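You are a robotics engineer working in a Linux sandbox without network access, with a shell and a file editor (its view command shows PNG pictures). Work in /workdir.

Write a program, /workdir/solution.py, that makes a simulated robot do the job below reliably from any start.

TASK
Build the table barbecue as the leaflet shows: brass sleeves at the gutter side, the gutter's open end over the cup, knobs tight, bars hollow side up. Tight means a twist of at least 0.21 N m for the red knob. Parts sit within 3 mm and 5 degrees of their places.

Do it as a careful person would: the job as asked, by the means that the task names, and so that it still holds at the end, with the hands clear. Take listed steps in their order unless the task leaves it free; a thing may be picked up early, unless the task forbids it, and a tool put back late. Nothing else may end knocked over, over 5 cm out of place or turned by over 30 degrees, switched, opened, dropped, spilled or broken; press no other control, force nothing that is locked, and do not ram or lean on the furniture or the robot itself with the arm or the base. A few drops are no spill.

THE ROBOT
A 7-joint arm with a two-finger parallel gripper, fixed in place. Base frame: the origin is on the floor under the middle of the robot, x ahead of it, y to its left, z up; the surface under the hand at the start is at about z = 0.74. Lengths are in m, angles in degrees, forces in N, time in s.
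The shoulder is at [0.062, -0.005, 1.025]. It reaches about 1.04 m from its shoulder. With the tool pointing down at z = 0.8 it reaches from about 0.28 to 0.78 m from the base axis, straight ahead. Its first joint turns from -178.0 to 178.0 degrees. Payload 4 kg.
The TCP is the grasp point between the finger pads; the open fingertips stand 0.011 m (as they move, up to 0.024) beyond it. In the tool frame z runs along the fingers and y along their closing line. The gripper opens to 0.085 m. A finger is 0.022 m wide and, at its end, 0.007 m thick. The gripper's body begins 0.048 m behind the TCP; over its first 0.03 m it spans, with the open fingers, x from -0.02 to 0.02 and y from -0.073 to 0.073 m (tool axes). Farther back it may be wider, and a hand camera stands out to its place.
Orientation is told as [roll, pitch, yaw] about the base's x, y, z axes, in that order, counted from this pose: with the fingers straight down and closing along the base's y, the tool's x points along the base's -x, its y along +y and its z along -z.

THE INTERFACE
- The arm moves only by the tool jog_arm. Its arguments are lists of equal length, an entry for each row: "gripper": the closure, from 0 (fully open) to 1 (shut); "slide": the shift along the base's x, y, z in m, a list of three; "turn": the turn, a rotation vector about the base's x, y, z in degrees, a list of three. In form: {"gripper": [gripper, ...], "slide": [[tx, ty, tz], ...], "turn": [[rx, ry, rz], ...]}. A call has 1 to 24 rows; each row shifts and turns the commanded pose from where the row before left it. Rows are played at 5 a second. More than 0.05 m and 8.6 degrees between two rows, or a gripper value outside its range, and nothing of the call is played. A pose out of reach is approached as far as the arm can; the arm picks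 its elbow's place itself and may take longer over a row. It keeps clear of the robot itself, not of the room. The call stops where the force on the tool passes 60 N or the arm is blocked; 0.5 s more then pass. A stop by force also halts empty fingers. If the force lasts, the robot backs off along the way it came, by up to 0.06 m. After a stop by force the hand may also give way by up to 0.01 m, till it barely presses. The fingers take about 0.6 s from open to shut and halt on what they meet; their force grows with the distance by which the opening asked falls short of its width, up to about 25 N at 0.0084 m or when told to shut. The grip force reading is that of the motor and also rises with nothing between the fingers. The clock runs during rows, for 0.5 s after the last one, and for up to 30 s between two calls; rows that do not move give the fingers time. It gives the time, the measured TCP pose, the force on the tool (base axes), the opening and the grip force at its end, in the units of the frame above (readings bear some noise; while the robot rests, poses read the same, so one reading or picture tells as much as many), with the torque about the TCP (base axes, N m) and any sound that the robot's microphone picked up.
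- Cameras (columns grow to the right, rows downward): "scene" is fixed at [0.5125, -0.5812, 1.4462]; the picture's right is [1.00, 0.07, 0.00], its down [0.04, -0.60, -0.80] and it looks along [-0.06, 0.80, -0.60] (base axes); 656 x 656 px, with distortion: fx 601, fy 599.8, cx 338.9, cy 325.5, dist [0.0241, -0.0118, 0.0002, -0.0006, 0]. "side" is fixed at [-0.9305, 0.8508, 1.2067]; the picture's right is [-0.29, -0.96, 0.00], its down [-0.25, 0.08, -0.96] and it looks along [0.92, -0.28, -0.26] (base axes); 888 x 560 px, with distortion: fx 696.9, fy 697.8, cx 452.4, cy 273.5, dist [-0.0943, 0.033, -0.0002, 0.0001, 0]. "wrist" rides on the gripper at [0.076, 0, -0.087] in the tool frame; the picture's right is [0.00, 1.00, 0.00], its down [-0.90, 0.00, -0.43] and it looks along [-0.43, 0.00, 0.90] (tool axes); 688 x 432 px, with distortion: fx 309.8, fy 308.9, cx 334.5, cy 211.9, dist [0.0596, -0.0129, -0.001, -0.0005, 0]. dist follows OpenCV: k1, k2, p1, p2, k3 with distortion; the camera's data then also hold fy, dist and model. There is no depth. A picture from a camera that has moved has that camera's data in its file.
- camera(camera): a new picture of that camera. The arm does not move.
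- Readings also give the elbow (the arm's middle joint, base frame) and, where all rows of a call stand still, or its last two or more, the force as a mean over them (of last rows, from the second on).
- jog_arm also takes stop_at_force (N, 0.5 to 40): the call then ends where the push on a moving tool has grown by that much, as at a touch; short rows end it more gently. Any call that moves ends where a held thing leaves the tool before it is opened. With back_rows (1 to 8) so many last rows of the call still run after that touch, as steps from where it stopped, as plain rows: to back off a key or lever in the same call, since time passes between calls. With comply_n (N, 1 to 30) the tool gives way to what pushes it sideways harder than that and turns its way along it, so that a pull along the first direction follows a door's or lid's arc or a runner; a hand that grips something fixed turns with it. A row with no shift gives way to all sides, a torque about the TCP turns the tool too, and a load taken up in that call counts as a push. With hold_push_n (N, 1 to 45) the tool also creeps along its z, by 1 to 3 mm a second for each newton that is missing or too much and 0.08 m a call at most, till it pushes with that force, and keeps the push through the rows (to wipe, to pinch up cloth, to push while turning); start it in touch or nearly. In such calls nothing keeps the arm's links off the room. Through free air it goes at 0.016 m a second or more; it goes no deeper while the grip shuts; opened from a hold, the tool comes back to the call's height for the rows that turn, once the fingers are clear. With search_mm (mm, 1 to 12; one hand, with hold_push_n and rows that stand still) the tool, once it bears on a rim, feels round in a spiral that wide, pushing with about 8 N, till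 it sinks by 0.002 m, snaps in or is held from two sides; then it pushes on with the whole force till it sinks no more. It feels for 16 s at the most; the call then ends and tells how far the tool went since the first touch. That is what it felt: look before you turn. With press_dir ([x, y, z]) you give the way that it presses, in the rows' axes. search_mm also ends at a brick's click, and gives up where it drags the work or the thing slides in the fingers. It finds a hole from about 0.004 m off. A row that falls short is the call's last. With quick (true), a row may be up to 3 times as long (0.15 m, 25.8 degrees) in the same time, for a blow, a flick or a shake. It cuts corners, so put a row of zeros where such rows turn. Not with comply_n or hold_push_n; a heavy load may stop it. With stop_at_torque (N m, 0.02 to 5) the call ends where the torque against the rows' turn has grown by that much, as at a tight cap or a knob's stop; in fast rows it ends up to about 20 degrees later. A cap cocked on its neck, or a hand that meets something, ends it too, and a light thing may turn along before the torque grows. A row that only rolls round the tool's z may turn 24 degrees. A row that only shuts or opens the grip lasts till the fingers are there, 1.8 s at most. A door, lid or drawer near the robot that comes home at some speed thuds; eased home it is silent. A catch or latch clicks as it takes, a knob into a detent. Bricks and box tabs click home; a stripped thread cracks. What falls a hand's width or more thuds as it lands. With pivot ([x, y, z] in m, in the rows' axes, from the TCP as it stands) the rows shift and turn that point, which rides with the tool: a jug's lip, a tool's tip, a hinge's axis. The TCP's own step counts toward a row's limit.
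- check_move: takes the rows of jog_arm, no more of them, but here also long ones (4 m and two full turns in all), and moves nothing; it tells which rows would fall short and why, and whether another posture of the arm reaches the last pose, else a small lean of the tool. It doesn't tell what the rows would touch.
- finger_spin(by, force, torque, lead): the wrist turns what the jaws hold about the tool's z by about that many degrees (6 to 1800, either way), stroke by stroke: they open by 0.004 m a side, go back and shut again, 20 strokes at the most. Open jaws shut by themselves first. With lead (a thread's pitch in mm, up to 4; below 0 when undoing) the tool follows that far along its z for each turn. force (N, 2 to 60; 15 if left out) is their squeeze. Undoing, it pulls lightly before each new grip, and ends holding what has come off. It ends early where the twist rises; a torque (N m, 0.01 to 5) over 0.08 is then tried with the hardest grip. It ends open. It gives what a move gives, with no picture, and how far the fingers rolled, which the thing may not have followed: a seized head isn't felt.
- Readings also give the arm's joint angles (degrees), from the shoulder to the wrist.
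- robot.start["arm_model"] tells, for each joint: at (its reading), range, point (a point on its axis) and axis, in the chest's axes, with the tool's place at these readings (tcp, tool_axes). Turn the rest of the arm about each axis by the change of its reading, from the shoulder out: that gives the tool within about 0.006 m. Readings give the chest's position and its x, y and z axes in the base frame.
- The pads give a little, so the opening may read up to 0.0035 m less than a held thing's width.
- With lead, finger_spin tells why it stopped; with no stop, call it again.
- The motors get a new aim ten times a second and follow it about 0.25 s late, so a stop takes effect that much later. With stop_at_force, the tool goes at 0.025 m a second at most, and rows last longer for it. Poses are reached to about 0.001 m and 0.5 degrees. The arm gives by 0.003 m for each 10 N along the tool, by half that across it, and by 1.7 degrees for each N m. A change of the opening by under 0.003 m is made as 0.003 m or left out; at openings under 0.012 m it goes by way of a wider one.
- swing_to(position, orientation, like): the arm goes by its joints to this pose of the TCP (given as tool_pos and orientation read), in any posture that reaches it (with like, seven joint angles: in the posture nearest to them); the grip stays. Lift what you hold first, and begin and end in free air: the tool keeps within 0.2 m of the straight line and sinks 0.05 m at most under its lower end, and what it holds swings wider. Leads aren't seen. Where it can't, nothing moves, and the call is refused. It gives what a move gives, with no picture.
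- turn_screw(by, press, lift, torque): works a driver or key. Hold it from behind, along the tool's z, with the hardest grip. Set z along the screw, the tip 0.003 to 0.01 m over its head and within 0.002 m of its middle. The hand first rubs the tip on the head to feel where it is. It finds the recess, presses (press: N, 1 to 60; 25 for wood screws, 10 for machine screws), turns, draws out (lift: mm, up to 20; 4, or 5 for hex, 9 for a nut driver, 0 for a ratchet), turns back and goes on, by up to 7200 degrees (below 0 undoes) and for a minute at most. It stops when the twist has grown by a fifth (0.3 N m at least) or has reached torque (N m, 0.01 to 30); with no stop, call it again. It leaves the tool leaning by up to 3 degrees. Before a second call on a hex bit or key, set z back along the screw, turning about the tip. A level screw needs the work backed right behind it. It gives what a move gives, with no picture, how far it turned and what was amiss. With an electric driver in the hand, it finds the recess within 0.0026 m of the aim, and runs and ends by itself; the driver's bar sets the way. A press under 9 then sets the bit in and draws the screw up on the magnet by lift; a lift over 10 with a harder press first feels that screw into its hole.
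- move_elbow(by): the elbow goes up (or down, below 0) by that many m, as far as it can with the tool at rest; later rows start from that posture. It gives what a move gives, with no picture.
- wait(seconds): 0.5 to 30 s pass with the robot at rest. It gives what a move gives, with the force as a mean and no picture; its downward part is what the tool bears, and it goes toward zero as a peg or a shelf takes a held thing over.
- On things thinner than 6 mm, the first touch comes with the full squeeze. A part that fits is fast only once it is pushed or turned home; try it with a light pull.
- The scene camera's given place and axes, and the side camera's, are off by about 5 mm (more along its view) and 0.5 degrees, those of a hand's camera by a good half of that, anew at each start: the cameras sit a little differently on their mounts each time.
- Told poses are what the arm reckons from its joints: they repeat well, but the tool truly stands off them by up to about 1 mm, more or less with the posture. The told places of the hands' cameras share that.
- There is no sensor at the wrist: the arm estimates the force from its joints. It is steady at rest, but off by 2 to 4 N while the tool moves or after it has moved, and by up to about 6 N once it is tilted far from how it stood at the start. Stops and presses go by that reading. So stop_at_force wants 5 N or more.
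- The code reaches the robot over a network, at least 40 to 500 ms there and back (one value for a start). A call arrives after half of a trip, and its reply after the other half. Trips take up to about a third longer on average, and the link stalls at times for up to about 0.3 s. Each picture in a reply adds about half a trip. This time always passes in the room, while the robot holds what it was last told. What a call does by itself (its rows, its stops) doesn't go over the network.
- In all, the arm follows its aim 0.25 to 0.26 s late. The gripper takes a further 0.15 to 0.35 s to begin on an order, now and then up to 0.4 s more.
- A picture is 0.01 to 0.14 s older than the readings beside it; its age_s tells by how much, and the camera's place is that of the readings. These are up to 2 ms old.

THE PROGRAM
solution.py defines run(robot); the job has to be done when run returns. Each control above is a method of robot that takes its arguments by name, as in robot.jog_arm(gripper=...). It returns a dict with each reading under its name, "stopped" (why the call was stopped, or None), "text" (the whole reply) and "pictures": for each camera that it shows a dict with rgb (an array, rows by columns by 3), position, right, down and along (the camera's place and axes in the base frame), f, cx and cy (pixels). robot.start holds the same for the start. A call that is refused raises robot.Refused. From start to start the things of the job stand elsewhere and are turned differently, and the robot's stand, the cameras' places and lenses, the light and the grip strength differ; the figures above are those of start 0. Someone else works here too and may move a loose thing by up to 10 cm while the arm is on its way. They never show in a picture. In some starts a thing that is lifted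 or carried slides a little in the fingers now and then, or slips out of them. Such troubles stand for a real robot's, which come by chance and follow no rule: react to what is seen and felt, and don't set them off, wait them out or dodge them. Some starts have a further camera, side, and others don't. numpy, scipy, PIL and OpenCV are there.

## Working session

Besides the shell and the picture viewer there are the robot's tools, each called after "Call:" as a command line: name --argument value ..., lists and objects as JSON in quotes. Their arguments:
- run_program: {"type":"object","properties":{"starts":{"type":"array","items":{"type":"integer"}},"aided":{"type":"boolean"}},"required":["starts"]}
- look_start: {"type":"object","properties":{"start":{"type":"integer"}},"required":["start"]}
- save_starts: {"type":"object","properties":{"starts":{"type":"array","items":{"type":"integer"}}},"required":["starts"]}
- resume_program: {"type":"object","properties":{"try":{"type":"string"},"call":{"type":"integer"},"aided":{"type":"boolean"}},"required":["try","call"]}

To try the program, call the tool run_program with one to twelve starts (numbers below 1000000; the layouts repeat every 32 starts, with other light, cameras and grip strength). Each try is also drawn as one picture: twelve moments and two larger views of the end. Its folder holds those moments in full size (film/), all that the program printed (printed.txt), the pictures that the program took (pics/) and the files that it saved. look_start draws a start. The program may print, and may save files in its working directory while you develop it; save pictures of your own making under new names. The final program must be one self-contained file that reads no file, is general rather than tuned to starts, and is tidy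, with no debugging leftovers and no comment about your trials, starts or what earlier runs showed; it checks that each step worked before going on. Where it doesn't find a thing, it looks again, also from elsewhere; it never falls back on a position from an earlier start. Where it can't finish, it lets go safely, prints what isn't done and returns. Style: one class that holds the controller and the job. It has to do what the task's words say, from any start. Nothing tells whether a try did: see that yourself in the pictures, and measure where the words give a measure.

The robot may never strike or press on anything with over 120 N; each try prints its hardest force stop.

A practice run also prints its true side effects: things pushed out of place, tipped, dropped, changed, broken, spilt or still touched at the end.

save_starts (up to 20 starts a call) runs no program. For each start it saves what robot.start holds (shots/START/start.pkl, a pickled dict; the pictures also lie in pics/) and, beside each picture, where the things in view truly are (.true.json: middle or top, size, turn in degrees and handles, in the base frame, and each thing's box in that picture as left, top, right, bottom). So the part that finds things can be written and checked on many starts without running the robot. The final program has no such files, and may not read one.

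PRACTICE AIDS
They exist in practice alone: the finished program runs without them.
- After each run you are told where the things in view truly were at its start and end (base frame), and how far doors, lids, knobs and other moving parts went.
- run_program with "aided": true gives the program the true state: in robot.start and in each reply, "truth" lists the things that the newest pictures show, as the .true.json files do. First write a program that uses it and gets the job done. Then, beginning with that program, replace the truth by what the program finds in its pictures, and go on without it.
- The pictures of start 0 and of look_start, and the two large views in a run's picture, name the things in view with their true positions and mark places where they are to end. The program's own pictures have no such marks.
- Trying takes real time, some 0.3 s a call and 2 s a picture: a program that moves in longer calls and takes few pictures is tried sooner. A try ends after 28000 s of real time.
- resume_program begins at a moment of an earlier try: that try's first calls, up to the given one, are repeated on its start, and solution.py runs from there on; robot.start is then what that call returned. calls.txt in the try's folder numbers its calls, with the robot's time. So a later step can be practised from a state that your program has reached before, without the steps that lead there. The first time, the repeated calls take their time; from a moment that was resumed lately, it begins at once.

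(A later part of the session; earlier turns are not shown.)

```bash
cd /workdir; cat src/40_arm.py src/50_survey.py
```

```text
    # ------------------------------------------------------------------ arm

    def hand_pose(self, position, yaw, lean=(0, 0, 0)):
        """The tool pose with the fingers down, turned by yaw and then leant by a rotation vector."""
        turn = Rot.from_rotvec(lean) * Rot.from_euler('z', yaw)
        return self.pose(position, turn=turn.as_matrix() @ FINGERS_DOWN)

    def yaw_and_lean(self, T):
        axis = np.cross(-UP, T[:3, 2])
        size = np.linalg.norm(axis)
        lean = axis * math.atan2(size, -T[2, 2]) / max(size, 1e-9)
        return self.yaw_of(Rot.from_rotvec(-lean).as_matrix() @ T[:3, :3] @ FINGERS_DOWN), lean

    def bearing(self, position):
        return math.atan2(position[1] - self.shoulder[1], position[0] - self.shoulder[0])

    def wrist_turn(self, T):
        """About the last joint's angle (rad) at a tool pose; 0 has the camera away from the robot."""
        return wrap(self.yaw_and_lean(T)[0] - self.bearing(T[:3, 3]) + math.pi)

    def stretch(self, T):
        """The distance from the shoulder to the wrist at a tool pose."""
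        return np.linalg.norm(T[:3, 3] - HAND_LENGTH * T[:3, 2] - self.shoulder)

    def wrist_bend(self, T):
        """How far (about rad) the hand at a tool pose is from lining up with the forearm, where the wrist flips."""
        wrist, stretch = T[:3, 3] - HAND_LENGTH * T[:3, 2] - self.shoulder, self.stretch(T)
        side = np.cross(UP, wrist) / math.hypot(wrist[0], wrist[1])
        angle = math.acos((FOREARM ** 2 + stretch ** 2 - UPPER_ARM ** 2) / (2 * FOREARM * stretch))
        under = Rot.from_rotvec((angle + math.pi / 2) * side).apply(wrist / stretch)
        return math.hypot(max(T[:3, 2] @ under, 0.0), T[:3, 2] @ side)

    def note(self, reply):
        """Keeps a reply's readings; where the arm stopped or fell short, it is aimed where it is."""
        self.state = reply
        turn = Rot.from_euler('xyz', reply['orientation'], degrees=True).as_matrix() @ FINGERS_DOWN
        self.tool = self.pose(reply['tool_pos'] + self.bias, turn=turn)
        self.width = reply['gripper_width']
        if reply['stopped'] or self.aim is None or not self.near(self.tool, self.aim, 12 * MM, 4):
            self.aim = self.tool.copy()
        return reply

    def near(self, A, B, distance, degrees):
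        return np.linalg.norm(A[:3, 3] - B[:3, 3]) < distance and self.angle_between(A, B) < degrees

    def within_reach(self, T):
        """A tool pose, moved level towards or away from the shoulder as far as it takes to reach it."""
        wrist = T[:3, 3] - HAND_LENGTH * T[:3, 2] - self.shoulder
        out = math.hypot(wrist[0], wrist[1])
        allowed = math.sqrt(max(np.clip(np.linalg.norm(wrist), *STRETCH) ** 2 - wrist[2] ** 2, 0))
        return self.shifted(T, (allowed / out - 1) * wrist * (1, 1, 0))

    def path(self, start, goal, pace):
        """Poses from start to goal, pace (m) apart at most, round the shoulder and clear of the wrist's stop."""
        (yaw0, lean0), (yaw1, lean1) = self.yaw_and_lean(start), self.yaw_and_lean(goal)
        lean0, lean1 = Rot.from_euler('z', -yaw0).apply(lean0), Rot.from_euler('z', -yaw1).apply(lean1)
        p0, p1 = start[:3, 3], goal[:3, 3]
        sweep = wrap(self.bearing(p1) - self.bearing(p0))
        wrist = self.wrist_turn(start)
        if abs(wrist) > 2.4:
            joint = self.state['joint angles'][6] * DEG
            wrist = joint + wrap(wrist - joint) if self.angle_between(start, self.tool) < 10 else wrist
        turn = self.wrist_turn(goal) - wrist + sweep
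        if self.angle_between(start, goal) < 12 and abs(sweep) < 0.2:
            turn = wrap(yaw1 - yaw0)
        r0, r1 = (np.linalg.norm((p - self.shoulder)[:2]) for p in (p0, p1))
        length = math.hypot(np.linalg.norm(p1 - p0), 0.3 * sweep * max(r0, r1) * (abs(sweep) > 0.5))
        n = max(1, math.ceil(length / pace - 1e-6), math.ceil((abs(turn) + np.linalg.norm(lean1 - lean0)) / (8 * DEG)))
        poses = []
        for t in np.arange(1, n + 1) / n:
            p = p0 + t * (p1 - p0)
            if abs(sweep) > 0.5:
                a, r = self.bearing(p0) + t * sweep, r0 + t * (r1 - r0)
                p[:2] = self.shoulder[:2] + r * np.array([math.cos(a), math.sin(a)])
            yaw = yaw0 + t * turn
            poses.append(self.hand_pose(p, yaw, Rot.from_euler('z', yaw).apply(lean0 + t * (lean1 - lean0))))
        return poses

    def room(self, T):
        """The clearance of the hand, and of what it holds, at a tool pose."""
        things = self.things(but=self.held and self.held.part)
        least = self.clearance(self.hand_shape(self.width), T, things)
        if self.held:
            least = min(least, self.clearance(self.shapes[self.held.part.kind], T @ self.held.grip, things))
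        return least

    def travel(self, goal):
        """Goes to a pose through free air. True if it got there, with what it held."""
        pace = 0.03 if self.held else 0.04
        for _ in range(2):
            if not self.near(self.tool, self.aim, 2 * MM, 1):
                self.aim = self.tool.copy()
            way = self.route(goal, 0.6 * pace)
            stop = self.move(*way, pace=pace)
            if stop: self.log('NOTE travel', stop[:60], np.round(self.state['joint angles']))  # dev
            if self.held and not self.holding():
                # The arm stops about two rows after the part has left the fingers.
                reached = np.argmin([np.linalg.norm((T - self.tool)[:3, 3]) for T in way])
                self.held.lost_at = way[max(reached - 2, 0)]
                return False
            if not stop:
                return True
            self.rise(0.03)
            self.straighten()
        return False

    def straighten(self):
        """Brings a twisted arm into its plain posture, with the elbow up; it does so high over the table."""
        joints = self.state['joint angles']
        if joints[1] > 0 and abs(joints[2]) < 50 and abs(joints[4]) < 80 and joints[5] > 0:
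            return
        self.rise(max(TABLE + 0.33 - self.tool[2, 3], 0.0))
        bearing, wrist = self.bearing(self.tool[:3, 3]), float(np.clip(joints[6], -120, 120))
        position = [*(self.shoulder[:2] + 0.4 * np.array([math.cos(bearing), math.sin(bearing)])), TABLE + 0.33]
        yaw = wrap(bearing - math.pi + wrist * DEG) / DEG
        try:
            self.note(self.robot.swing_to(position=position, orientation=[0, 0, yaw],
                                          like=[bearing / DEG, 20, 0, 85, 0, 75, wrist]))
        except self.robot.Refused:
            self.log('NOTE swing refused')  # dev
            return
        self.aim = self.tool.copy()
        self.log('NOTE straightened', np.round(joints), np.round(self.state['joint angles']), self.state['stopped'])  # dev

    def detour(self, goal, pace):
        """Poses that bring the held part from the table to a goal over the base, or None.

        A small part goes round the tray, where it would be lost; a long one comes in from the end, lined up.
        """
        kind, back = self.held.part.kind, np.linalg.inv(self.base.pose)
        (x0, y0), (x1, y1) = ((back @ T)[:2, 3] for T in (self.aim, goal))
        if abs(x1) > 0.17 or abs(y1) > 0.1 or (abs(x0) < 0.17 and abs(y0) < 0.13):
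            return None
        if kind in GATES:
            side, way, centred = math.copysign(1, x0), [self.aim], self.pose([-x1, -y1, 0]) @ back @ goal
            for x, y, turn in GATES[kind]:
                gate = self.base.pose @ self.pose([side * x * MM, y * MM, 0], side * turn * DEG) @ centred
                way += self.path(way[-1], gate, pace)
            return way + self.path(way[-1], goal, pace)
        side, front = math.copysign(0.21, x1), -0.18
        corners = [(-side, front)] * bool(x0 / side < 0 and y0 > -0.13) + [(side, front)] * bool(x0 / side < 0.85)
        line = self.apply(self.base.pose, [(x, y, 0) for x, y in [(x0, y0), *corners, (side, y1), (x1, y1)]])[:, :2]
        marks = np.r_[0, np.cumsum(np.linalg.norm(np.diff(line, axis=0), axis=1))]
        way = [self.aim.copy()] + self.path(self.aim, goal, pace * np.linalg.norm((goal - self.aim)[:3, 3]) / marks[-1])
        for T, mark in zip(way, np.linspace(0, marks[-1], len(way))):
            T[:2, 3] = [np.interp(mark, marks, values) for values in line.T]
        return way

    def route(self, goal, pace):
        """Poses that lead up as far as it takes, low over all that stands in the way, and straight down to a goal.

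        A held part stays as low as it can, so that a fall would do little harm.
        """
        way = self.held and self.detour(goal, pace) or [self.aim] + self.path(self.aim, goal, pace)
        if self.held:
            way[:-1] = [self.shifted(T, min(self.aim[2, 3] - T[2, 3], 0.0) * UP) for T in way[:-1]]
        rises = []
        for T in way:
            rise = 0.0
            while rise < 0.2 and self.room(self.within_reach(self.shifted(T, rise * UP))) < 0.016:
                rise += 0.008
            rises.append(T[2, 3] + rise)
        steps, slope = np.arange(len(way)), 0.025 if self.held else 0.012
        heights = [np.max(rises - slope * np.maximum(np.abs(steps - k) - 2, 0)) for k in steps]
        heights = np.maximum([T[2, 3] for T in way], np.minimum(heights, max(rises)))
        way = [self.within_reach(self.shifted(T, (z - T[2, 3]) * UP)) for T, z in zip(way, heights)]
        return [way[0], *way, way[-1], goal]

    def rise(self, height, **options):
        return self.move(self.within_reach(self.shifted(self.aim, height * UP)), **options)

    def play(self, poses, **options):
        """Sends poses as rows; returns why the arm stopped, or None."""
        for k in range(0, len(poses), 24):
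            chain = [self.aim] + poses[k:k + 24]
            steps = list(zip(chain, chain[1:]))
            self.aim = chain[-1]
            self.note(self.robot.jog_arm(
                gripper=[self.closure] * len(steps),
                slide=[(b[:3, 3] - a[:3, 3]).tolist() for a, b in steps],
                turn=[Rot.from_matrix(b[:3, :3] @ a[:3, :3].T).as_rotvec(degrees=True).tolist() for a, b in steps],
                **options))
            if self.trace: self.log('      jog', len(steps), ((self.tool - chain[-1])[:3, 3] / MM).round(1), 'moved', ((chain[-1] - chain[0])[:3, 3] / MM).round(1), '%.2f' % self.angle_between(self.tool, chain[-1]), self.state['stopped'])  # dev
            if self.state['stopped'] or self.aim is not chain[-1]:
                return self.state['stopped'] or 'fell short'
        return None

    def move(self, *goals, pace=0.04, **options):
        poses = []
        for goal in goals:
            poses += self.path(poses[-1] if poses else self.aim, goal, pace)
        return self.play(poses, **options)

    @staticmethod
    def shifted(T, shift):
        T = T.copy()
        T[:3, 3] += shift
        return T

    def set_opening(self, width):
        self.closure = float(np.clip(1 - width / FULL_OPENING, 0, 1))
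        self.play([self.aim])

    def settle(self, goal, tolerance, **options):
        """Brings the measured pose onto a goal nearby. False if something stopped it."""
        if self.move(self.shifted(goal, (self.aim - self.tool)[:3, 3]), pace=0.01, **options):
            return False
        for _ in range(3):
            if self.near(self.tool, goal, tolerance, 0.2):
                break
            error = Rot.from_matrix(goal[:3, :3] @ self.tool[:3, :3].T).as_rotvec()
            turn = Rot.from_rotvec(0.7 * error).as_matrix() @ self.aim[:3, :3]
            self.move(self.pose(self.aim[:3, 3] + 0.7 * (goal - self.tool)[:3, 3], turn=turn))
        return True

    def look(self, camera='wrist'):
        picture = self.robot.camera(camera=camera)['pictures'][camera]
        if camera != 'wrist':
            return self.view_of(picture)
        self.match_readings(picture['position'])
        return self.view_of(picture, self.width)

    def match_readings(self, camera):
        """Splits the way from the tool's reading to the camera's told place into the mount and a fixed bias."""
        self.sightings.append(np.c_[self.tool[:3, :3], np.eye(3), np.array(camera) - self.state['tool_pos']])
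        rows = np.vstack(self.sightings + [0.3 * np.eye(3, 7, 3)])
        self.mount[:3, 3], self.bias = np.linalg.lstsq(rows[:, :6], rows[:, 6], rcond=None)[0].reshape(2, 3)
        self.tool[:3, 3] = self.state['tool_pos'] + self.bias

    def viewpoint(self, target, height, turn=0.0):
        """A tool pose, height (m) over the table, that has a point in the clear middle of the wrist picture."""
        bearing, out = self.bearing(target), np.linalg.norm((target - self.shoulder)[:2])
        away = np.array([math.cos(bearing), math.sin(bearing), 0])
        lean = np.clip((out - 0.38) / 0.3, 0, 1.3) * 25 * DEG * (1 if abs(turn) < 1 else 0.4)
        T = self.hand_pose([0, 0, TABLE + height], bearing - math.pi + turn, lean * np.cross(away, UP))
        eye = T @ self.mount
        ray = eye[:3, :3] @ [0, -0.12, 1]
        seen = eye[:3, 3] + ray * (target[2] - eye[2, 3]) / ray[2]
        return self.within_reach(self.shifted(T, (target - seen) * (1, 1, 0)))

    def look_at(self, target, height, turn=0.0):
        goal = self.viewpoint(np.asarray(target), height, turn)
        self.travel(goal) if self.leaflet else self.move(goal)
        return self.look()

    def views_of(self, target):
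        """Wrist pictures of a point from three sides."""
        self.closure = 0.0
        turns = [60, 0, -60][::1 if self.wrist_turn(self.aim) > 0 else -1]
        return [self.look_at(target, 0.22, turn * DEG) for turn in turns]

    # ------------------------------------------------------------------ survey

    def guess_base(self, views, xs, ys):
        """The best fit of the base within xs and ys (m, robot's frame), or None."""
        fits = [self.fit(self.shapes['base'], guess.pose @ self.pose(yaw=flip), views,
                         [0.02, 0.02, 0.003, 0.004, 0.004, 0.05], reaches=(10, 7, 5, 4, 3, 2))
                for guess in self.candidates('base', views, self.pose(TABLE * UP), xs, ys, 3) for flip in (0, math.pi)]
        best = max(fits, key=lambda fit: fit.share * min(fit.seen, 400), default=None)
        self.log('guess', [round(f.share, 2) for f in fits])  # dev
        return self.grounded(best.pose) if best and best.share > 0.26 else None

    def measure_base(self, rough):
        """Looks at the base from five sides, which also tells how the wrist camera sits. True if it was there."""
        turns = [130, 60, 0, -60, -130][::1 if self.wrist_turn(self.aim) > 0 else -1]
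        views = [self.look_at(rough[:3, 3] + 0.03 * UP, 0.2, turn * DEG) for turn in turns]
        x, y = rough[:2, 3]
        guesses = self.candidates('base', views, self.pose(TABLE * UP), (x - 0.12, x + 0.12), (y - 0.12, y + 0.12), 1)
        results, known = [], self.mount_error
        for T in [guess.pose @ self.pose(yaw=flip) for guess in guesses for flip in (0, math.pi)]:
            self.mount_error = np.eye(4)
            fit = self.fit(self.shapes['base'], T, views, [0.01, 0.01, 0, 0, 0, 0.03],
                           [Obj(kind=part.kind, pose=T @ part.place.local) for part in self.parts if part.place],
                           (10, 8, 6, 5, 4, 3, 2, 2, 1.5), mount=True)
            front = fit.hits[fit.local[:, 1] < -0.1]
            results.append((front.mean(), fit, self.mount_error))
            self.log('base', fit.share, front.mean(), self.show(fit.pose, np.eye(4)), self.show(self.mount_error, np.eye(4)))  # dev
        _, fit, self.mount_error = max(results, key=lambda result: result[0], default=(0, None, known))
        if fit is None or fit.share < 0.5:
            self.mount_error = known
            return None
        self.note_base(fit.pose)
        return views

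    def note_base(self, T):
        """Takes a new pose of the base; the parts in place go along."""
        self.base = Obj(kind='base', pose=self.grounded(T))
        for part in self.parts:
            if part.place:
                part.pose = self.base.pose @ part.place.local

    def follow_base(self, views):
        """Checks in pictures of it that the base has not shifted, and follows it if it has."""
        fit = self.fit(self.shapes['base'], self.base.pose, views, [0.004, 0.004, 0, 0, 0, 0.01], self.parts,
                       (10, 8, 6, 4, 3, 2))
        self.log('NOTE follow', fit.share, self.show(fit.pose))  # dev
        if fit.share < 0.35:
            self.find_base(self.look('scene'))
        elif not self.near(fit.pose, self.base.pose, 1.5 * MM, 0.3):
            self.note_base(fit.pose)

    def find_base(self, scene):
        """Finds the base, by the scene camera or else by a sweep of the wrist camera. Returns the views of it."""
        area = (-0.2, 1.0), (-0.9, 0.9)
        rough = self.guess_base([scene], *area)
        views = rough is not None and self.measure_base(rough)
        if not views:
            sweep = [self.look_at([*(self.shoulder[:2] + 0.55 * np.array([math.cos(a), math.sin(a)])), TABLE], 0.3)
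                     for a in np.arange(-60, 91, 30) * DEG]
            rough = self.guess_base(sweep, *area)
            views = rough is not None and self.measure_base(rough)
        return views

    def table_views(self, turn=0.0):
        """Wrist pictures that cover the table."""
        spots = [(-0.46, -0.08), (-0.28, -0.15), (0, -0.22), (0.28, -0.15), (0.47, -0.08), (0.32, 0.08)]
        spots = self.apply((self.table or self.base).pose, np.c_[spots, np.zeros(len(spots))])
        if np.linalg.norm(spots[0] - self.aim[:3, 3]) > np.linalg.norm(spots[-1] - self.aim[:3, 3]):
            spots = spots[::-1]
        return [self.look_at(spot, 0.26, turn) for spot in spots]

    def survey(self):
        """Finds the base, the leaflet, the table and the parts. False without the base."""
        self.set_opening(FULL_OPENING)
        self.straighten()
        views = self.find_base(self.view_of(self.robot.start['pictures']['scene']))
        if not views:
            return False
        views += self.table_views()
        self.measure_table(views)
        self.find_leaflet(self.look('scene'), views)
        if not self.rescan(views, self.table.bounds):
            self.look_again(turns=(-70, 0))
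        for part in self.parts:  # dev
            self.log(part.kind, self.show(part.pose))  # dev
        return True

    def rests_on_table(self, part):
        rest = self.resting(part.kind, self.tilt_of(part.kind, part.pose))
        return abs(part.pose[2, 3] - TABLE - rest[2, 3]) < 0.002 and part.pose[2, :3] @ rest[2, :3] > math.cos(3 * DEG)

    def rescan(self, views, bounds):
        """Checks the parts within bounds (table's frame), and looks for lost ones. True if none is missing."""
        def stays(part):
            at = self.apply(np.linalg.inv(self.table.pose), part.pose[:3, 3])[:2]
            if not self.rests_on_table(part) or (at < bounds[0]).any() or (at > bounds[1]).any():
                return True
            fit = self.fit_resting(part.kind, part.pose, self.steepest(views, part.pose, 3), self.things(but=part))
            part.pose = fit.pose
            return fit.share > CLEAR_FIT and fit.seen > 40

        self.parts = [part for part in self.parts if stays(part)]
        self.find_parts(views, *(bounds + [[-0.01], [0.01]]).T)
        self.log('rescan', {kind: self.missing(kind) for kind in list(KINDS)[1:] if self.missing(kind)})  # dev
        return not any(self.missing(kind) for kind in list(KINDS)[1:])

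    def look_again(self, turns=(0, -70)):
        """Goes over the whole table, from one side after another while a part is missing."""
        self.closure = 0.0
        views = []
        for turn in turns:
            views += self.table_views(turn * DEG)
            if self.rescan(views, self.table.bounds):
                return

    def heights(self, points, things):
        """The height of what lies under points, leaving the posts out."""
        heights = np.full(len(points), TABLE)
        for thing in things:
            for solid in self.shapes[thing.kind].solids:
                if thing is not self.base or solid.rod is None:
                    planes = solid.planes @ np.linalg.inv(thing.pose)
                    slopes = np.where(np.abs(planes[:, 2]) < 1e-6, 1e-6, planes[:, 2])
                    z = -(points[:, :2] @ planes[:, :2].T + planes[:, 3]) / slopes
                    top, bottom = z[:, slopes > 0].min(1), z[:, slopes < 0].max(1)
                    heights = np.where(top > bottom, np.maximum(heights, top), heights)
        return heights

    def dropped(self, kind, T, roll, things):
        """The pose in which a part would come to rest if let down from T, rolled about its length by roll (degrees)."""
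        level, rolled = self.pose(T[:3, 3], self.yaw_of(T)), self.resting(kind, roll)
        points = self.apply(rolled, self.shapes[kind].skin[::3]) * ((0.6, 0.6, 1) if KINDS[kind].round else 1)
        lifts = self.heights(self.apply(level, points), things) - points[:, 2]
        slopes = np.zeros(1) if KINDS[kind].round else np.linspace(-0.5, 0.5, 101)
        middles = (lifts - slopes[:, None] * points[:, 0]).max(1)
        best = np.argmin(middles + 1e-4 * np.abs(slopes))
        level[2, 3] = middles[best]
        return level @ self.nudge([0, 0, 0, 0, -math.atan(slopes[best]), 0]) @ rolled

    def evidence(self, kind, T, view, others):
        """The edge samples that a view should show of a thing at pose T, and how much each speaks for it."""
        shape = self.shapes[kind]
        edges = self.match_edges(self.visible_edges(view, shape, T, others), 1.5)
        return self.apply(T, edges.local), (edges.weight * (np.abs(edges.offset) < 1) - 0.35) * shape.step / 0.003

    def fit_askew(self, kind, groups, views):
        """The pose that best explains the views, fitted from groups of starting poses; or None.

        A pose gains by the part's edges that show, and loses by those of known things that show but should be hidden.
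        """
        things, small = self.things(), KINDS[kind].round
        known = [[np.concatenate(values) for values in
                  zip(*[self.evidence(thing.kind, thing.pose, view, [other for other in things if other is not thing])
                        for thing in things])] for view in views]

        def gain(fit):
            return sum(self.evidence(kind, fit.pose, view, things)[1].sum()
                       - scores[self.covered(view, points, [Obj(kind=kind, pose=fit.pose)])].sum()
                       for view, (points, scores) in zip(views, known))

        free, found = [0.006, 0.006, 0.004, 0.1, 0.05, 0.05 * (not small)], [(0.0, None)]
        for starts in groups:
            for rough in sorted((self.fit(self.shapes[kind], T, views, free, things, (9, 5)) for T in starts),
                                key=gain)[-4:]:
                fit = self.fit_part(kind, rough.pose, views, free, things, (5, 3, 2, 1.5), 0.05)
                merit = gain(fit) + (0 if small else 5 * self.ends_match(kind, fit.pose, views, things) - LONG_PROOF)
                self.log('   askew', merit, fit.share, fit.seen, self.show(fit.pose))  # dev
                if (fit.share > 0.5 and fit.seen > 80
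                        and not any(self.overlap(kind, fit.pose, part) for part in self.parts if part.kind == kind)):
                    found.append((merit, fit.pose))
            if max(merit for merit, _ in found) > 2 * LONG_PROOF:
                break
        return max(found, key=lambda entry: entry[0])[1]

    def find_askew(self, kind, last, place, views):
        """The pose of a part that has come to rest near where it last was, or at its place; else None."""
        things, steps = self.things(), np.arange(-4, 5) * 0.01
        if KINDS[kind].round:
            spots = [last @ self.pose([x, y, 0]) for x in steps[1:-1] for y in steps[1:-1]]
        else:
            spots = [last @ self.pose([x, y, 0], yaw * DEG) for x in steps[2::4] for y in steps for yaw in (-7, 0, 7)]
        for z in (0, 0.02, 0.04, 0.06):
            frame = self.pose([*last[:2, 3], TABLE + z])
            spots += [guess.pose for guess in self.candidates(kind, views, frame, (-0.16, 0.16), (-0.16, 0.16), 4)]
        groups = [[self.dropped(kind, T, roll, things) for T in spots] for roll in ROLLS.get(kind, (0,))]
        groups[0] += [self.shifted(place, z * UP) for z in (0, 0.005, 0.01) if self.near(last, place, 0.08, 180)]
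        return self.fit_askew(kind, groups, views)

    def search(self, part, last, step):
        """Finds a part again that was last known at a pose. Returns it if it lies askew or on the base."""
        self.parts = [other for other in self.parts if other is not part]
        kind, spot = part.kind, np.array([*last[:2, 3], self.heights(last[None, :3, 3], self.things())[0]])
        views = self.views_of(spot)
        if np.linalg.norm(spot - self.base.pose[:3, 3]) < 0.2:
            self.follow_base(views)
        T, askew = self.find_askew(kind, last, self.base.pose @ step.local, views), False
        if T is not None:
            waist = self.apply(T, WAISTS[kind] * MM * UP)
            askew = waist[2] > TABLE + (WAISTS[kind] + 4) * MM
            if askew: self.log('NOTE found askew', self.show(T))  # dev
            if not askew:
                T = self.fit_resting(kind, self.grounded(self.pose(waist, self.yaw_of(T))), views, self.things()).pose
            part.pose = self.gutter_way(T, views, self.things()) if kind == 'gutter' and T[2, 2] > 0.5 else T
            self.parts.append(part)
        middle = self.apply(np.linalg.inv(self.table.pose), spot)[:2]
        if not self.rescan(views, np.clip([middle - 0.13, middle + 0.13], *self.table.bounds)):
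            self.look_again()
        return part if askew else None
```

```bash
cd /workdir; cat dev/x9.py; cat dev/x17.py; cat dev/mk.py; cat dev/final.py; cat dev/ev.py
```

```text
import warnings; warnings.simplefilter("ignore")

class Dev(Barbecue):
    NAMES={'firebrick':'brick','fat cup':'cup','fat gutter':'gutter','notched rail':'rail','short brass sleeve':'brass sleeve','long black sleeve':'black sleeve','grill bar':'bar'}
    def truths(self):
        d={}
        for cam in ('scene','wrist'):
            for t in self.robot.camera(camera=cam).get('truth') or []:
                d[t['name'],tuple(t['centre'])]=t
        return list(d.values())
    def tell(self,kind):
        if 'truth' not in self.robot.start: return
        B=np.linalg.inv(self.base.pose)
        self.log('NOTE truth',[(self.apply(B,t['centre'])/MM).round().astype(int).tolist()+[t['tilt']] for t in self.truths() if self.NAMES.get(t['name'],'knob')==kind and not any(p.kind==kind and np.linalg.norm(p.pose[:2,3]-t['centre'][:2])<0.003 and not t['tilt']>6 for p in self.parts)])
    def after(self,step,done):
        k=step.number-1
        self.log('DONE',k,done,np.round(self.state['joint angles'])); dump(self,'state%d.pkl'%k)
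    def grade(self):
        if 'truth' not in self.robot.start or self.base is None: return
        import json
        T=self.truths(); json.dump(dict(truth=T,base=self.base.pose.tolist()),open('end.json','w'))

def run(robot):
    b=Dev(robot)
    try: b.run()
    except Exception:
        import traceback; b.log('NOTE CRASH',traceback.format_exc()); print(traceback.format_exc()[-600:])
    b.grade()
import warnings; warnings.simplefilter("ignore")

class Dev(Barbecue):
    NAMES={'firebrick':'brick','fat cup':'cup','fat gutter':'gutter','notched rail':'rail','short brass sleeve':'brass sleeve','long black sleeve':'black sleeve','grill bar':'bar'}
    def truths(self):
        d={}
        for cam in ('scene','wrist'):
            for t in self.robot.camera(camera=cam).get('truth') or []:
                d[t['name'],tuple(t['centre'])]=t
        return list(d.values())
    def tell(self,kind):
        if 'truth' not in self.robot.start: return
        B=np.linalg.inv(self.base.pose)
        self.log('NOTE truth',[(self.apply(B,t['centre'])/MM).round().astype(int).tolist()+[t['tilt']] for t in self.truths() if self.NAMES.get(t['name'],'knob')==kind and not any(p.kind==kind and np.linalg.norm(p.pose[:2,3]-t['centre'][:2])<0.003 and not t['tilt']>6 for p in self.parts)])
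    def after(self,step,done):
        k=step.number-1
        self.log('DONE',k,done,np.round(self.state['joint angles'])); dump(self,'state%d.pkl'%k)
    def grade(self):
        if 'truth' not in self.robot.start or self.base is None: return
        import json
        T=self.truths(); json.dump(dict(truth=T,base=self.base.pose.tolist()),open('end.json','w'))


class Toss(Dev):
    def truth_near(self,kind,at):
        B=np.linalg.inv(self.base.pose)
        self.log('NOTE truth',[(self.apply(B,t['centre'])/MM).round().astype(int).tolist()+[t['tilt']] for t in self.truths() if self.NAMES.get(t['name'])==kind and np.linalg.norm(at[:2,3]-t['centre'][:2])<.1])
    def again(self,part,last,step):
        old=[p for p in self.parts if p is not part]
        self.search(part,last,step); self.truth_near(part.kind,last)
        new=[p for p in self.parts if p.kind==part.kind and not any(p is o for o in old)]
        self.log('NOTE lies',new and self.show(new[0].pose))
        return new[0] if new else None
    def toss(self,part,step,angle):
        takes=self.takes(part)
        for spot in itertools.islice(self.free_spots(part),100):
            plan=self.plan(takes,spot)
            if not plan or np.linalg.norm(((self.base.pose@plan.goal)[:3,3]-self.shoulder)[:2])>0.66: continue
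            goal=self.base.pose@plan.goal; things=self.things(but=part)
            if self.clearance(self.shapes[part.kind],self.shifted(goal,0.02*goal[:3,1]),things,False)<0.015: continue
            for a,z in itertools.product((angle,-angle),(0.04,0.06,0.08)):
                T=self.shifted(goal@self.nudge([0,0,0,a*DEG,0,0]),z*UP)@plan.grip
                if self.strain(T,0.03)<0.8 and self.crowding(self.hand_shape(0.06),T,things)<0.5: break
            else: continue
            self.straighten()
            if not self.take(plan): self.let_go(); return self.again(part,part.pose,step)
            self.travel(T); last=self.tool@self.held.grip
            self.log('NOTE toss',part.kind,a,z,self.show(last))
            self.set_opening(0.07); self.held=None; self.let_go(); self.straighten()
            return self.again(part,last,step)
        return part
    def once(self,part,step):
        plan=self.plan_rolling(part)
        dump(self,'roll%d.pkl'%self.state['time']); self.log('NOTE roll',part.kind,self.show(part.pose),plan and (plan.pitch,self.show(plan.goal,np.eye(4))))
        if not plan: return None
        self.straighten()
        if self.take(plan) and self.put(plan):
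            part.pose=self.base.pose@plan.step.local; self.let_fall()
        else:
            self.log('FAILED',self.width/MM); last=self.tool@self.held.grip if self.held else part.pose; self.let_go(); part.pose=last
        return self.again(part,self.grounded(part.pose),step)
    def build(self):
        if not self.survey(): return
        rng=np.random.default_rng(int(abs(self.base.pose[0,3])*1e6))
        for st in self.steps[:2]: self.install(st)
        for kind,k in (('gutter',3),(None,0),('rail',8),('rail',8),(None,1),('bar',14),('bar',14),('bar',14)):
            if kind is None:
                for st in (self.steps[8:10] if k else self.steps[2:8]): self.install(st)
                continue
            part=min((p for p in self.parts if p.kind==kind and not self.tilt_of(kind,p.pose)),key=lambda p:np.linalg.norm(p.pose[:3,3]-self.shoulder))
            for _ in range(2):
                if part and not self.tilt_of(kind,part.pose): part=self.toss(part,self.steps[k],rng.uniform(75,100))
            for _ in range(3):
                if part and self.tilt_of(kind,part.pose): part=self.once(part,self.steps[k])
            self.log('NOTE result',kind,part and self.show(part.pose))
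def run(robot):
    b=Toss(robot)
    try: b.build()
    except Exception:
        import traceback; b.log('NOTE CRASH',traceback.format_exc()); print(traceback.format_exc()[-600:])
import sys; sys.path.insert(0,'/workdir/dev')
import build
open('/workdir/solution.py','w').write(build.source(98)+'\n'+open('/workdir/dev/resume.py').read()+open(sys.argv[1]).read())
import sys,re,ast; sys.path.insert(0,'/workdir/dev')
import build
def final():
    L=[l for l in build.source(98).split('\n') if not l.rstrip().endswith('# dev')]
    s='\n'.join(l.rstrip() for l in L)
    head,body=s.split('class Barbecue')
    body=re.sub(r'\n{3,}','\n\n',body)
    return head+'class Barbecue'+body.rstrip()+'\n\n\ndef run(robot):\n    Barbecue(robot).run()\n'
s=final(); t=ast.parse(s)
for f in ast.walk(t):
    if isinstance(f,ast.FunctionDef):
        if len(re.findall(r'\b%s\b'%f.name,s))<2 and f.name!='__init__': print('unused def',f.name)
        st={n.id for n in ast.walk(f) if isinstance(n,ast.Name) and isinstance(n.ctx,ast.Store)}|{a.arg for a in f.args.args}
        ld={n.id for n in ast.walk(f) if isinstance(n,ast.Name) and isinstance(n.ctx,ast.Load)}
        if st-ld-{'_'}: print('unused in',f.name,st-ld)
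for n in t.body:
    if isinstance(n,ast.Assign):
        for x in ast.walk(n.targets[0]):
            if isinstance(x,ast.Name) and len(re.findall(r'\b%s\b'%x.id,s))<2: print('unused const',x.id)
st={n.attr for n in ast.walk(t) if isinstance(n,ast.Attribute) and isinstance(n.ctx,ast.Store)}|{k.arg for n in ast.walk(t) if isinstance(n,ast.Call) and getattr(n.func,'id','')=='Obj' for k in n.keywords}
ld={n.attr for n in ast.walk(t) if isinstance(n,ast.Attribute) and isinstance(n.ctx,ast.Load)}
print('unused attrs',st-ld)
long=[(i+1,l) for i,l in enumerate(s.split('\n')) if len(l)>120]
print(len(s.split('\n')),'lines',len(long),'long')
if '-l' in sys.argv:
    for i,l in long: print(l)
open('/workdir/solution.py' if '-w' in sys.argv else '/tmp/final.py','w').write(s)
import sys,re
for d in sys.argv[1:]:
    print('==',d); last=None; n=0
    for l in open('/workdir/runs/%s/log.txt'%d):
        l=l.rstrip()
        if re.search(r'STEP|NOTE|FAILED|NO PLAN|DONE|rescan \{\'',l) and not re.search('NOTE follow|straightened|NOTE travel stopped.*held thing',l):
            if 'STEP' in l: last=l; n=0; continue
            if 'DONE' in l and 'True' in l and n==0: continue
            if last: print(re.sub(r'(\d)\.\d+',r'\1',last)[:130]); last=None
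            n+=1
            if 'NOTE askew' in l: l=re.sub(r"', '.*'\]","]",l)
            if 'FAILED' in l: l=re.sub('stopped in.*held at','..',l); l=re.sub(r'the held thing.*held at','..',l)
            print('   ',re.sub(r'(\d)\.\d+(?=[ \]])',r'\1',l[7:])[:110])
```

```bash
cd /workdir; cat src/30_find.py; cat dev/ed.py
```

```text
    # ------------------------------------------------------------------ finding

    def tints(self, view):
        """For each pixel, how likely it is to show each of the TINTS."""
        if view.tints is None:
            logs = np.log(view.rgb + 8)
            colour = np.dstack([logs[..., :2] - logs[..., 1:], logs[..., 1]])
            a, c = colour[..., 0], colour[..., 1]
            wood = (view.rgb[..., 0] > 100) & (c > 0.28) & (c < 0.65) & (c - a > 0.05) & (c - a < 0.33)
            camera = view.tool is None
            if wood.mean() > 0.1 or (camera not in self.wood and wood.any()):
                self.wood[camera] = np.median(colour[wood], axis=0)
            colour -= self.wood.get(camera, np.float32([0.25, 0.43, 5.0]))
            odds = {name: (1 + ((colour[..., :2] - np.float32(tint)) ** 2).sum(-1) / (6 * size ** 2)) ** -4 / size ** 2
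                    for name, (tint, size) in TINTS.items()}
            dark = np.clip((-colour[..., 2] - 0.6) / 0.3, 0, 1) * (colour[..., 1] < 0.03)
            odds['grey'] += dark * (odds['wood'] + odds['clay'])
            odds['wood'] *= 1 - dark
            odds['clay'] *= 1 - dark
            total = sum(odds.values())
            view.tints = {name: value / total for name, value in odds.items()}
        return view.tints

    def clear_pixels(self, view, things):
        """1 for the pixels that show neither the hand nor one of the things."""
        key = [thing.pose.tobytes() for thing in things]
        if view.clear_of == key:
            return view.clear
        h, w = view.rgb.shape[:2]
        grid = np.stack(np.meshgrid(np.arange(1.5, w, 4), np.arange(1.5, h, 4)), -1)
        lens = np.array([[view.focal[0], 0, view.centre[0]], [0, view.focal[1], view.centre[1]], [0, 0, 1]])
        rays = cv2.undistortPoints(grid.reshape(-1, 1, 2), lens, view.dist)[:, 0]
        clear = ~self.covered(view, self.apply(self.eye(view), 2 * np.c_[rays, np.ones(len(rays))]), things)
        view.clear = cv2.resize(cv2.erode(clear.reshape(grid.shape[:2]).astype(np.float32), np.ones((3, 3))), (w, h))
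        view.clear_of = key
        return view.clear

    def tint_map(self, tint, levels, views, ground, things=()):
        """How much the columns over points of the table show a tint; steep views count most."""
        total, weights = np.zeros(ground.shape[:2], np.float32), np.zeros(ground.shape[:2], np.float32)
        for view in views:
            both = np.dstack([self.tints(view)[tint], self.clear_pixels(view, things)])
            low, high = (self.sample(both, self.project(view, ground + z * MM * UP)) for z in levels)
            rays = self.eye(view)[:3, 3] - ground
            weight = (np.minimum(low, high)[..., 1] > 0.99) * (rays[..., 2] ** 2 / (rays ** 2).sum(-1)) ** 3
            total += weight * np.minimum(low, high)[..., 0]
            weights += weight
        return total / np.maximum(weights, 1e-4)

    def ground(self, frame, xs, ys, margin=0.0):
        """A grid over the table: its coordinates in a level frame, and its points."""
        X, Y = np.meshgrid(*[np.arange(low - margin, high + margin, CELL) for low, high in (xs, ys)])
        return X, Y, self.apply(frame, np.dstack([X, Y, np.zeros_like(X)]))

    @staticmethod
    def stencil(kind, yaw):
        """A filter that gives 1 for a kind's footprint with bare table around it."""
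        length, width = KINDS[kind].size
        n = math.ceil((math.hypot(length, width) / 2 + 16) * MM / CELL)
        X, Y = np.meshgrid(*[np.arange(-n, n + 1) * CELL / MM] * 2)
        x, y = np.abs(X * math.cos(yaw) + Y * math.sin(yaw)), np.abs(Y * math.cos(yaw) - X * math.sin(yaw))
        out = np.hypot(x, y) - width / 2 if length == width else np.maximum(x - length / 2, y - width / 2)
        stress = 1 + 2 * (x > length / 2 - 10)
        inside, band = np.clip(0.5 - out / 2, 0, 1) * stress, np.clip(4 - np.abs(out - 6), 0, 1) * stress
        return (inside / inside.sum() - band / band.sum()).astype(np.float32)

    def candidates(self, kind, views, frame, xs, ys, count, things=()):
        """The poses within xs and ys (m, in a level frame) where the colours suit a kind of part best."""
        X, Y, ground = self.ground(frame, xs, ys, KINDS[kind].size[0] * MM / 2 + 0.02)
        tint = self.tint_map(KINDS[kind].tint, KINDS[kind].levels, views, ground, things)
        if self.table is not None:
            tint *= self.on_table(ground)
        best, turn = np.full(X.shape, -1.0), np.zeros(X.shape)
        for yaw in [0.0] if KINDS[kind].round else np.arange(0, 180, 2.5) * DEG:
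            score = cv2.filter2D(tint, -1, self.stencil(kind, yaw))
            turn[score > best] = yaw
            best = np.maximum(best, score)
        best[(X < xs[0]) | (X > xs[1]) | (Y < ys[0]) | (Y > ys[1])] = -1
        found = []
        while len(found) < count and best.max() > 0.12:
            at = np.unravel_index(best.argmax(), best.shape)
            found.append(Obj(pose=frame @ self.pose([X[at], Y[at], 0], turn[at]), score=best[at]))
            dx, dy, c, s = X - X[at], Y - Y[at], math.cos(turn[at]), math.sin(turn[at])
            length, width = np.array(KINDS[kind].size) * MM
            best[(np.abs(dx * c + dy * s) < 0.7 * length) & (np.abs(dy * c - dx * s) < 0.7 * width)] = -1
        return found

    def on_table(self, points, margin=0.0):
        local = self.apply(np.linalg.inv(self.table.pose), points)[..., :2]
        return ((local > self.table.bounds[0] + margin) & (local < self.table.bounds[1] - margin)).all(-1)

    def measure_table(self, views):
        """The table's bounds, in a frame that lies where the base now stands."""
        X, Y, ground = self.ground(self.base.pose, (-0.9, 0.9), (-0.5, 0.4))
        wood = self.tint_map('wood', (0, 0), views, ground) > 0.6
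        xs, ys = X[0, wood.sum(0) > 30], Y[wood.sum(1) > 60, 0]
        self.table = Obj(pose=self.base.pose, bounds=np.array([[xs.min(), ys.min()], [xs.max(), ys.max()]]))

    def find_leaflet(self, scene, views):
        """The leaflet behind the base, by its outline."""
        shape, free = self.shapes['leaflet'], [0.05, 0.05, 0, 0.01, 0, 0.15]
        starts = [self.base.pose @ self.pose([x, y, 0], yaw * DEG)
                  for x in np.arange(-0.12, 0.13, 0.04) for y in (0.12, 0.155, 0.19) for yaw in (-6, 6)]
        rough = max((self.fit(shape, T, [scene], free, reaches=(16, 10, 6, 4)) for T in starts), key=lambda f: f.share)
        best = max((self.fit(shape, rough.pose @ self.pose([0, y, 0]), views, free, [self.base], (12, 8, 4, 2))
                    for y in (-0.015, 0, 0.015)), key=lambda f: f.share)
        self.log('leaflet', rough.share, self.show(rough.pose), best.share, best.seen, self.show(best.pose))  # dev
        self.leaflet = Obj(kind='leaflet', pose=best.pose)

    def fit_lying(self, kind, T, views, others, slack=0.005, reaches=(5, 3, 2, 1.5), slide=0.0):
        """Fits a part that rests on something level."""
        if self.tilt_of(kind, T) % 180:
            free = [slack, slack, 0, 0, 0, (30 if KINDS[kind].round else 6) * slack]
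            return self.fit(self.shapes[kind], T, views, free, others, reaches, level=True)
        return self.fit_part(kind, T, views, [slack, slack, 0, 0, 0, 6 * slack], others, reaches, slide)

    def resting(self, kind, tilt):
        """The pose of a part that rests at a tilt (degrees), along x and with its middle over the origin."""
        T = self.pose(turn=Rot.from_euler('y' if KINDS[kind].round else 'x', tilt, degrees=True).as_matrix())
        if tilt:
            T[:3, 3] = *(-WAISTS[kind] * MM * T[:2, 2]), -(self.shapes[kind].skin @ T[2, :3]).min()
        return T

    def footing(self, kind, T):
        """The level frame on the table in which a part at pose T rests."""
        return T @ np.linalg.inv(self.resting(kind, self.tilt_of(kind, T)))

    @staticmethod
    def tilt_of(kind, T):
        """Which of its resting tilts a part at pose T has."""
        return min(TILTS.get(kind, (0,)), key=lambda tilt: abs(math.cos(tilt * DEG) - T[2, 2]))

    def end_for_end(self, kind, T):
        """The pose of a round part, turned over about its middle."""
        return T @ self.pose(2 * WAISTS[kind] * MM * UP, turn=np.diag([1.0, -1.0, -1.0]))

    def fit_resting(self, kind, T, views, others):
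        """Fits a part that rests on the table near T; where that leaves doubt, it tries it other ways up."""
        def merit(fit):
            toppled = bool(self.tilt_of(kind, fit.pose))
            return fit.share + 0.3 * self.boss_shows(kind, fit.pose, views) - (0.05 if small else 0.12) * toppled

        fits, small = [self.fit_lying(kind, T, views, others)], KINDS[kind].round
        if kind not in TILTS or fits[0].seen <= 40 or fits[0].share > (CLEAR_FIT if small else 0.8):
            return fits[0]
        for tilt in TILTS[kind]:
            yaws = range(0, 360, 360 if tilt % 180 == 0 else 20 if small else 180)
            starts = [self.footing(kind, T) @ self.pose(yaw=yaw * DEG) @ self.resting(kind, tilt) for yaw in yaws]
            rough = sorted((self.fit_lying(kind, start, views, others, reaches=(7, 4)) for start in starts), key=merit)
            fits.append(max((self.fit_lying(kind, fit.pose, views, others) for fit in rough[-3:]), key=merit))
        self.log('    fallen', kind, ['%.2f %.2f' % (fit.share, self.boss_shows(kind, fit.pose, views)) for fit in fits])  # dev
        return max(fits, key=merit)

    def boss_shows(self, kind, T, views):
        """How much brass the views show where the boss of a knob at pose T would be in sight."""
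        if kind != 'knob':
            return 0.0
        a = np.arange(24) * math.pi / 12
        local = np.vstack([np.c_[r * np.cos(a), r * np.sin(a), np.full(24, z)] for r, z in ((6.5, 0), (8.7, 3))]) * MM
        shown = [0.0]
        for view in views:
            seen = ~self.hidden(self.shapes[kind].solids, local, self.apply(np.linalg.inv(T), self.eye(view)[:3, 3]))
            tint = self.sample(self.tints(view)['brass'], self.project(view, self.apply(T, local))[None])[0]
            shown.append((tint * seen).sum() / 24)
        return max(shown)

    def gutter_way(self, T, views, others):
        """The gutter's pose, turned end for end if its open end shows on the other side."""
        ways = [self.fit_lying('gutter', T @ self.pose(yaw=yaw), views, others, 0.002, (3, 2, 1.5)).pose
                for yaw in (0, math.pi)]
        self.log('   gutter way', [round(self.ends_match('gutter', way, views, others), 1) for way in ways])  # dev
        return max(ways, key=lambda way: self.ends_match('gutter', way, views, others))

    def steepest(self, views, T, count):
        """The views that look most steeply at a place and have it in the clear."""
        def rank(view):
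            spot, ray = T[None, :3, 3], self.eye(view)[:3, 3] - T[:3, 3]
            shown = self.in_frame(view, self.project(view, spot), 15) & ~self.covered(view, spot, [self.leaflet])
            return 2 * shown[0] + ray[2] / np.linalg.norm(ray)
        return sorted(views, key=rank)[-count:]

    def missing(self, kind):
        return KINDS[kind].count - sum(part.kind == kind for part in self.parts)

    def sight(self, kind, views, xs, ys):
        """Where parts of a kind may be, within xs and ys: a list of (merit, kind, pose)."""
        found, wanted, small = [], self.missing(kind), KINDS[kind].round
        for guess in self.candidates(kind, views, self.table.pose, xs, ys, wanted + 5, self.things()):
            best = self.steepest(views, guess.pose, 3)
            fit = (self.fit_resting if wanted > 0 else self.fit_lying)(kind, guess.pose, best, self.things())
            self.log('   ', kind, guess.score, fit.share, fit.seen, self.show(fit.pose))  # dev
            wanted -= fit.share >= CLEAR_FIT
            least = 0.33 if kind == 'knob' else 0.45 if small else 0.55 if self.tilt_of(kind, fit.pose) else 0.33
            if fit.seen > 40 and fit.share > least and fit.share + guess.score > 0.65:
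                found.append((fit.share + guess.score, kind, fit.pose))
        return found

    def find_parts(self, views, xs, ys):
        """Looks within xs and ys (table's frame) for the parts that the list lacks, the long ones first."""
        for small in (False, True):
            found = []
            for kind in list(KINDS)[1:]:
                if KINDS[kind].round == small and self.missing(kind) > 0:
                    found += self.sight(kind, views, xs, ys)
            for _, kind, T in sorted(found, key=lambda entry: -entry[0]):
                if self.missing(kind) > 0 and not any(self.overlap(kind, T, part) for part in self.parts):
                    T = self.gutter_way(T, views, self.things()) if kind == 'gutter' and T[2, 2] > 0.5 else T
                    self.parts.append(Obj(kind=kind, pose=T, place=None))

    def overlap(self, kind, T, thing):
        """Whether a part at pose T would stand inside a thing."""
        inner, outer = self.shapes[kind], self.shapes[thing.kind]
        spine = np.linspace([inner.low[0], 0, inner.high[2]], [inner.high[0], 0, inner.high[2]], 40) * (0.9, 0, 0.5)
        spine = self.apply(np.linalg.inv(thing.pose) @ T, spine)
        return ((spine > outer.low) & (spine < outer.high)).all(1).mean() > 0.15

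    def things(self, but=None):
        return [self.base, self.leaflet] + [part for part in self.parts if part is not but]

def sub(f,a,b):
    s=open('/workdir/src/'+f).read(); assert s.count(a)==1,(f,a,s.count(a)); open('/workdir/src/'+f,'w').write(s.replace(a,b))
```

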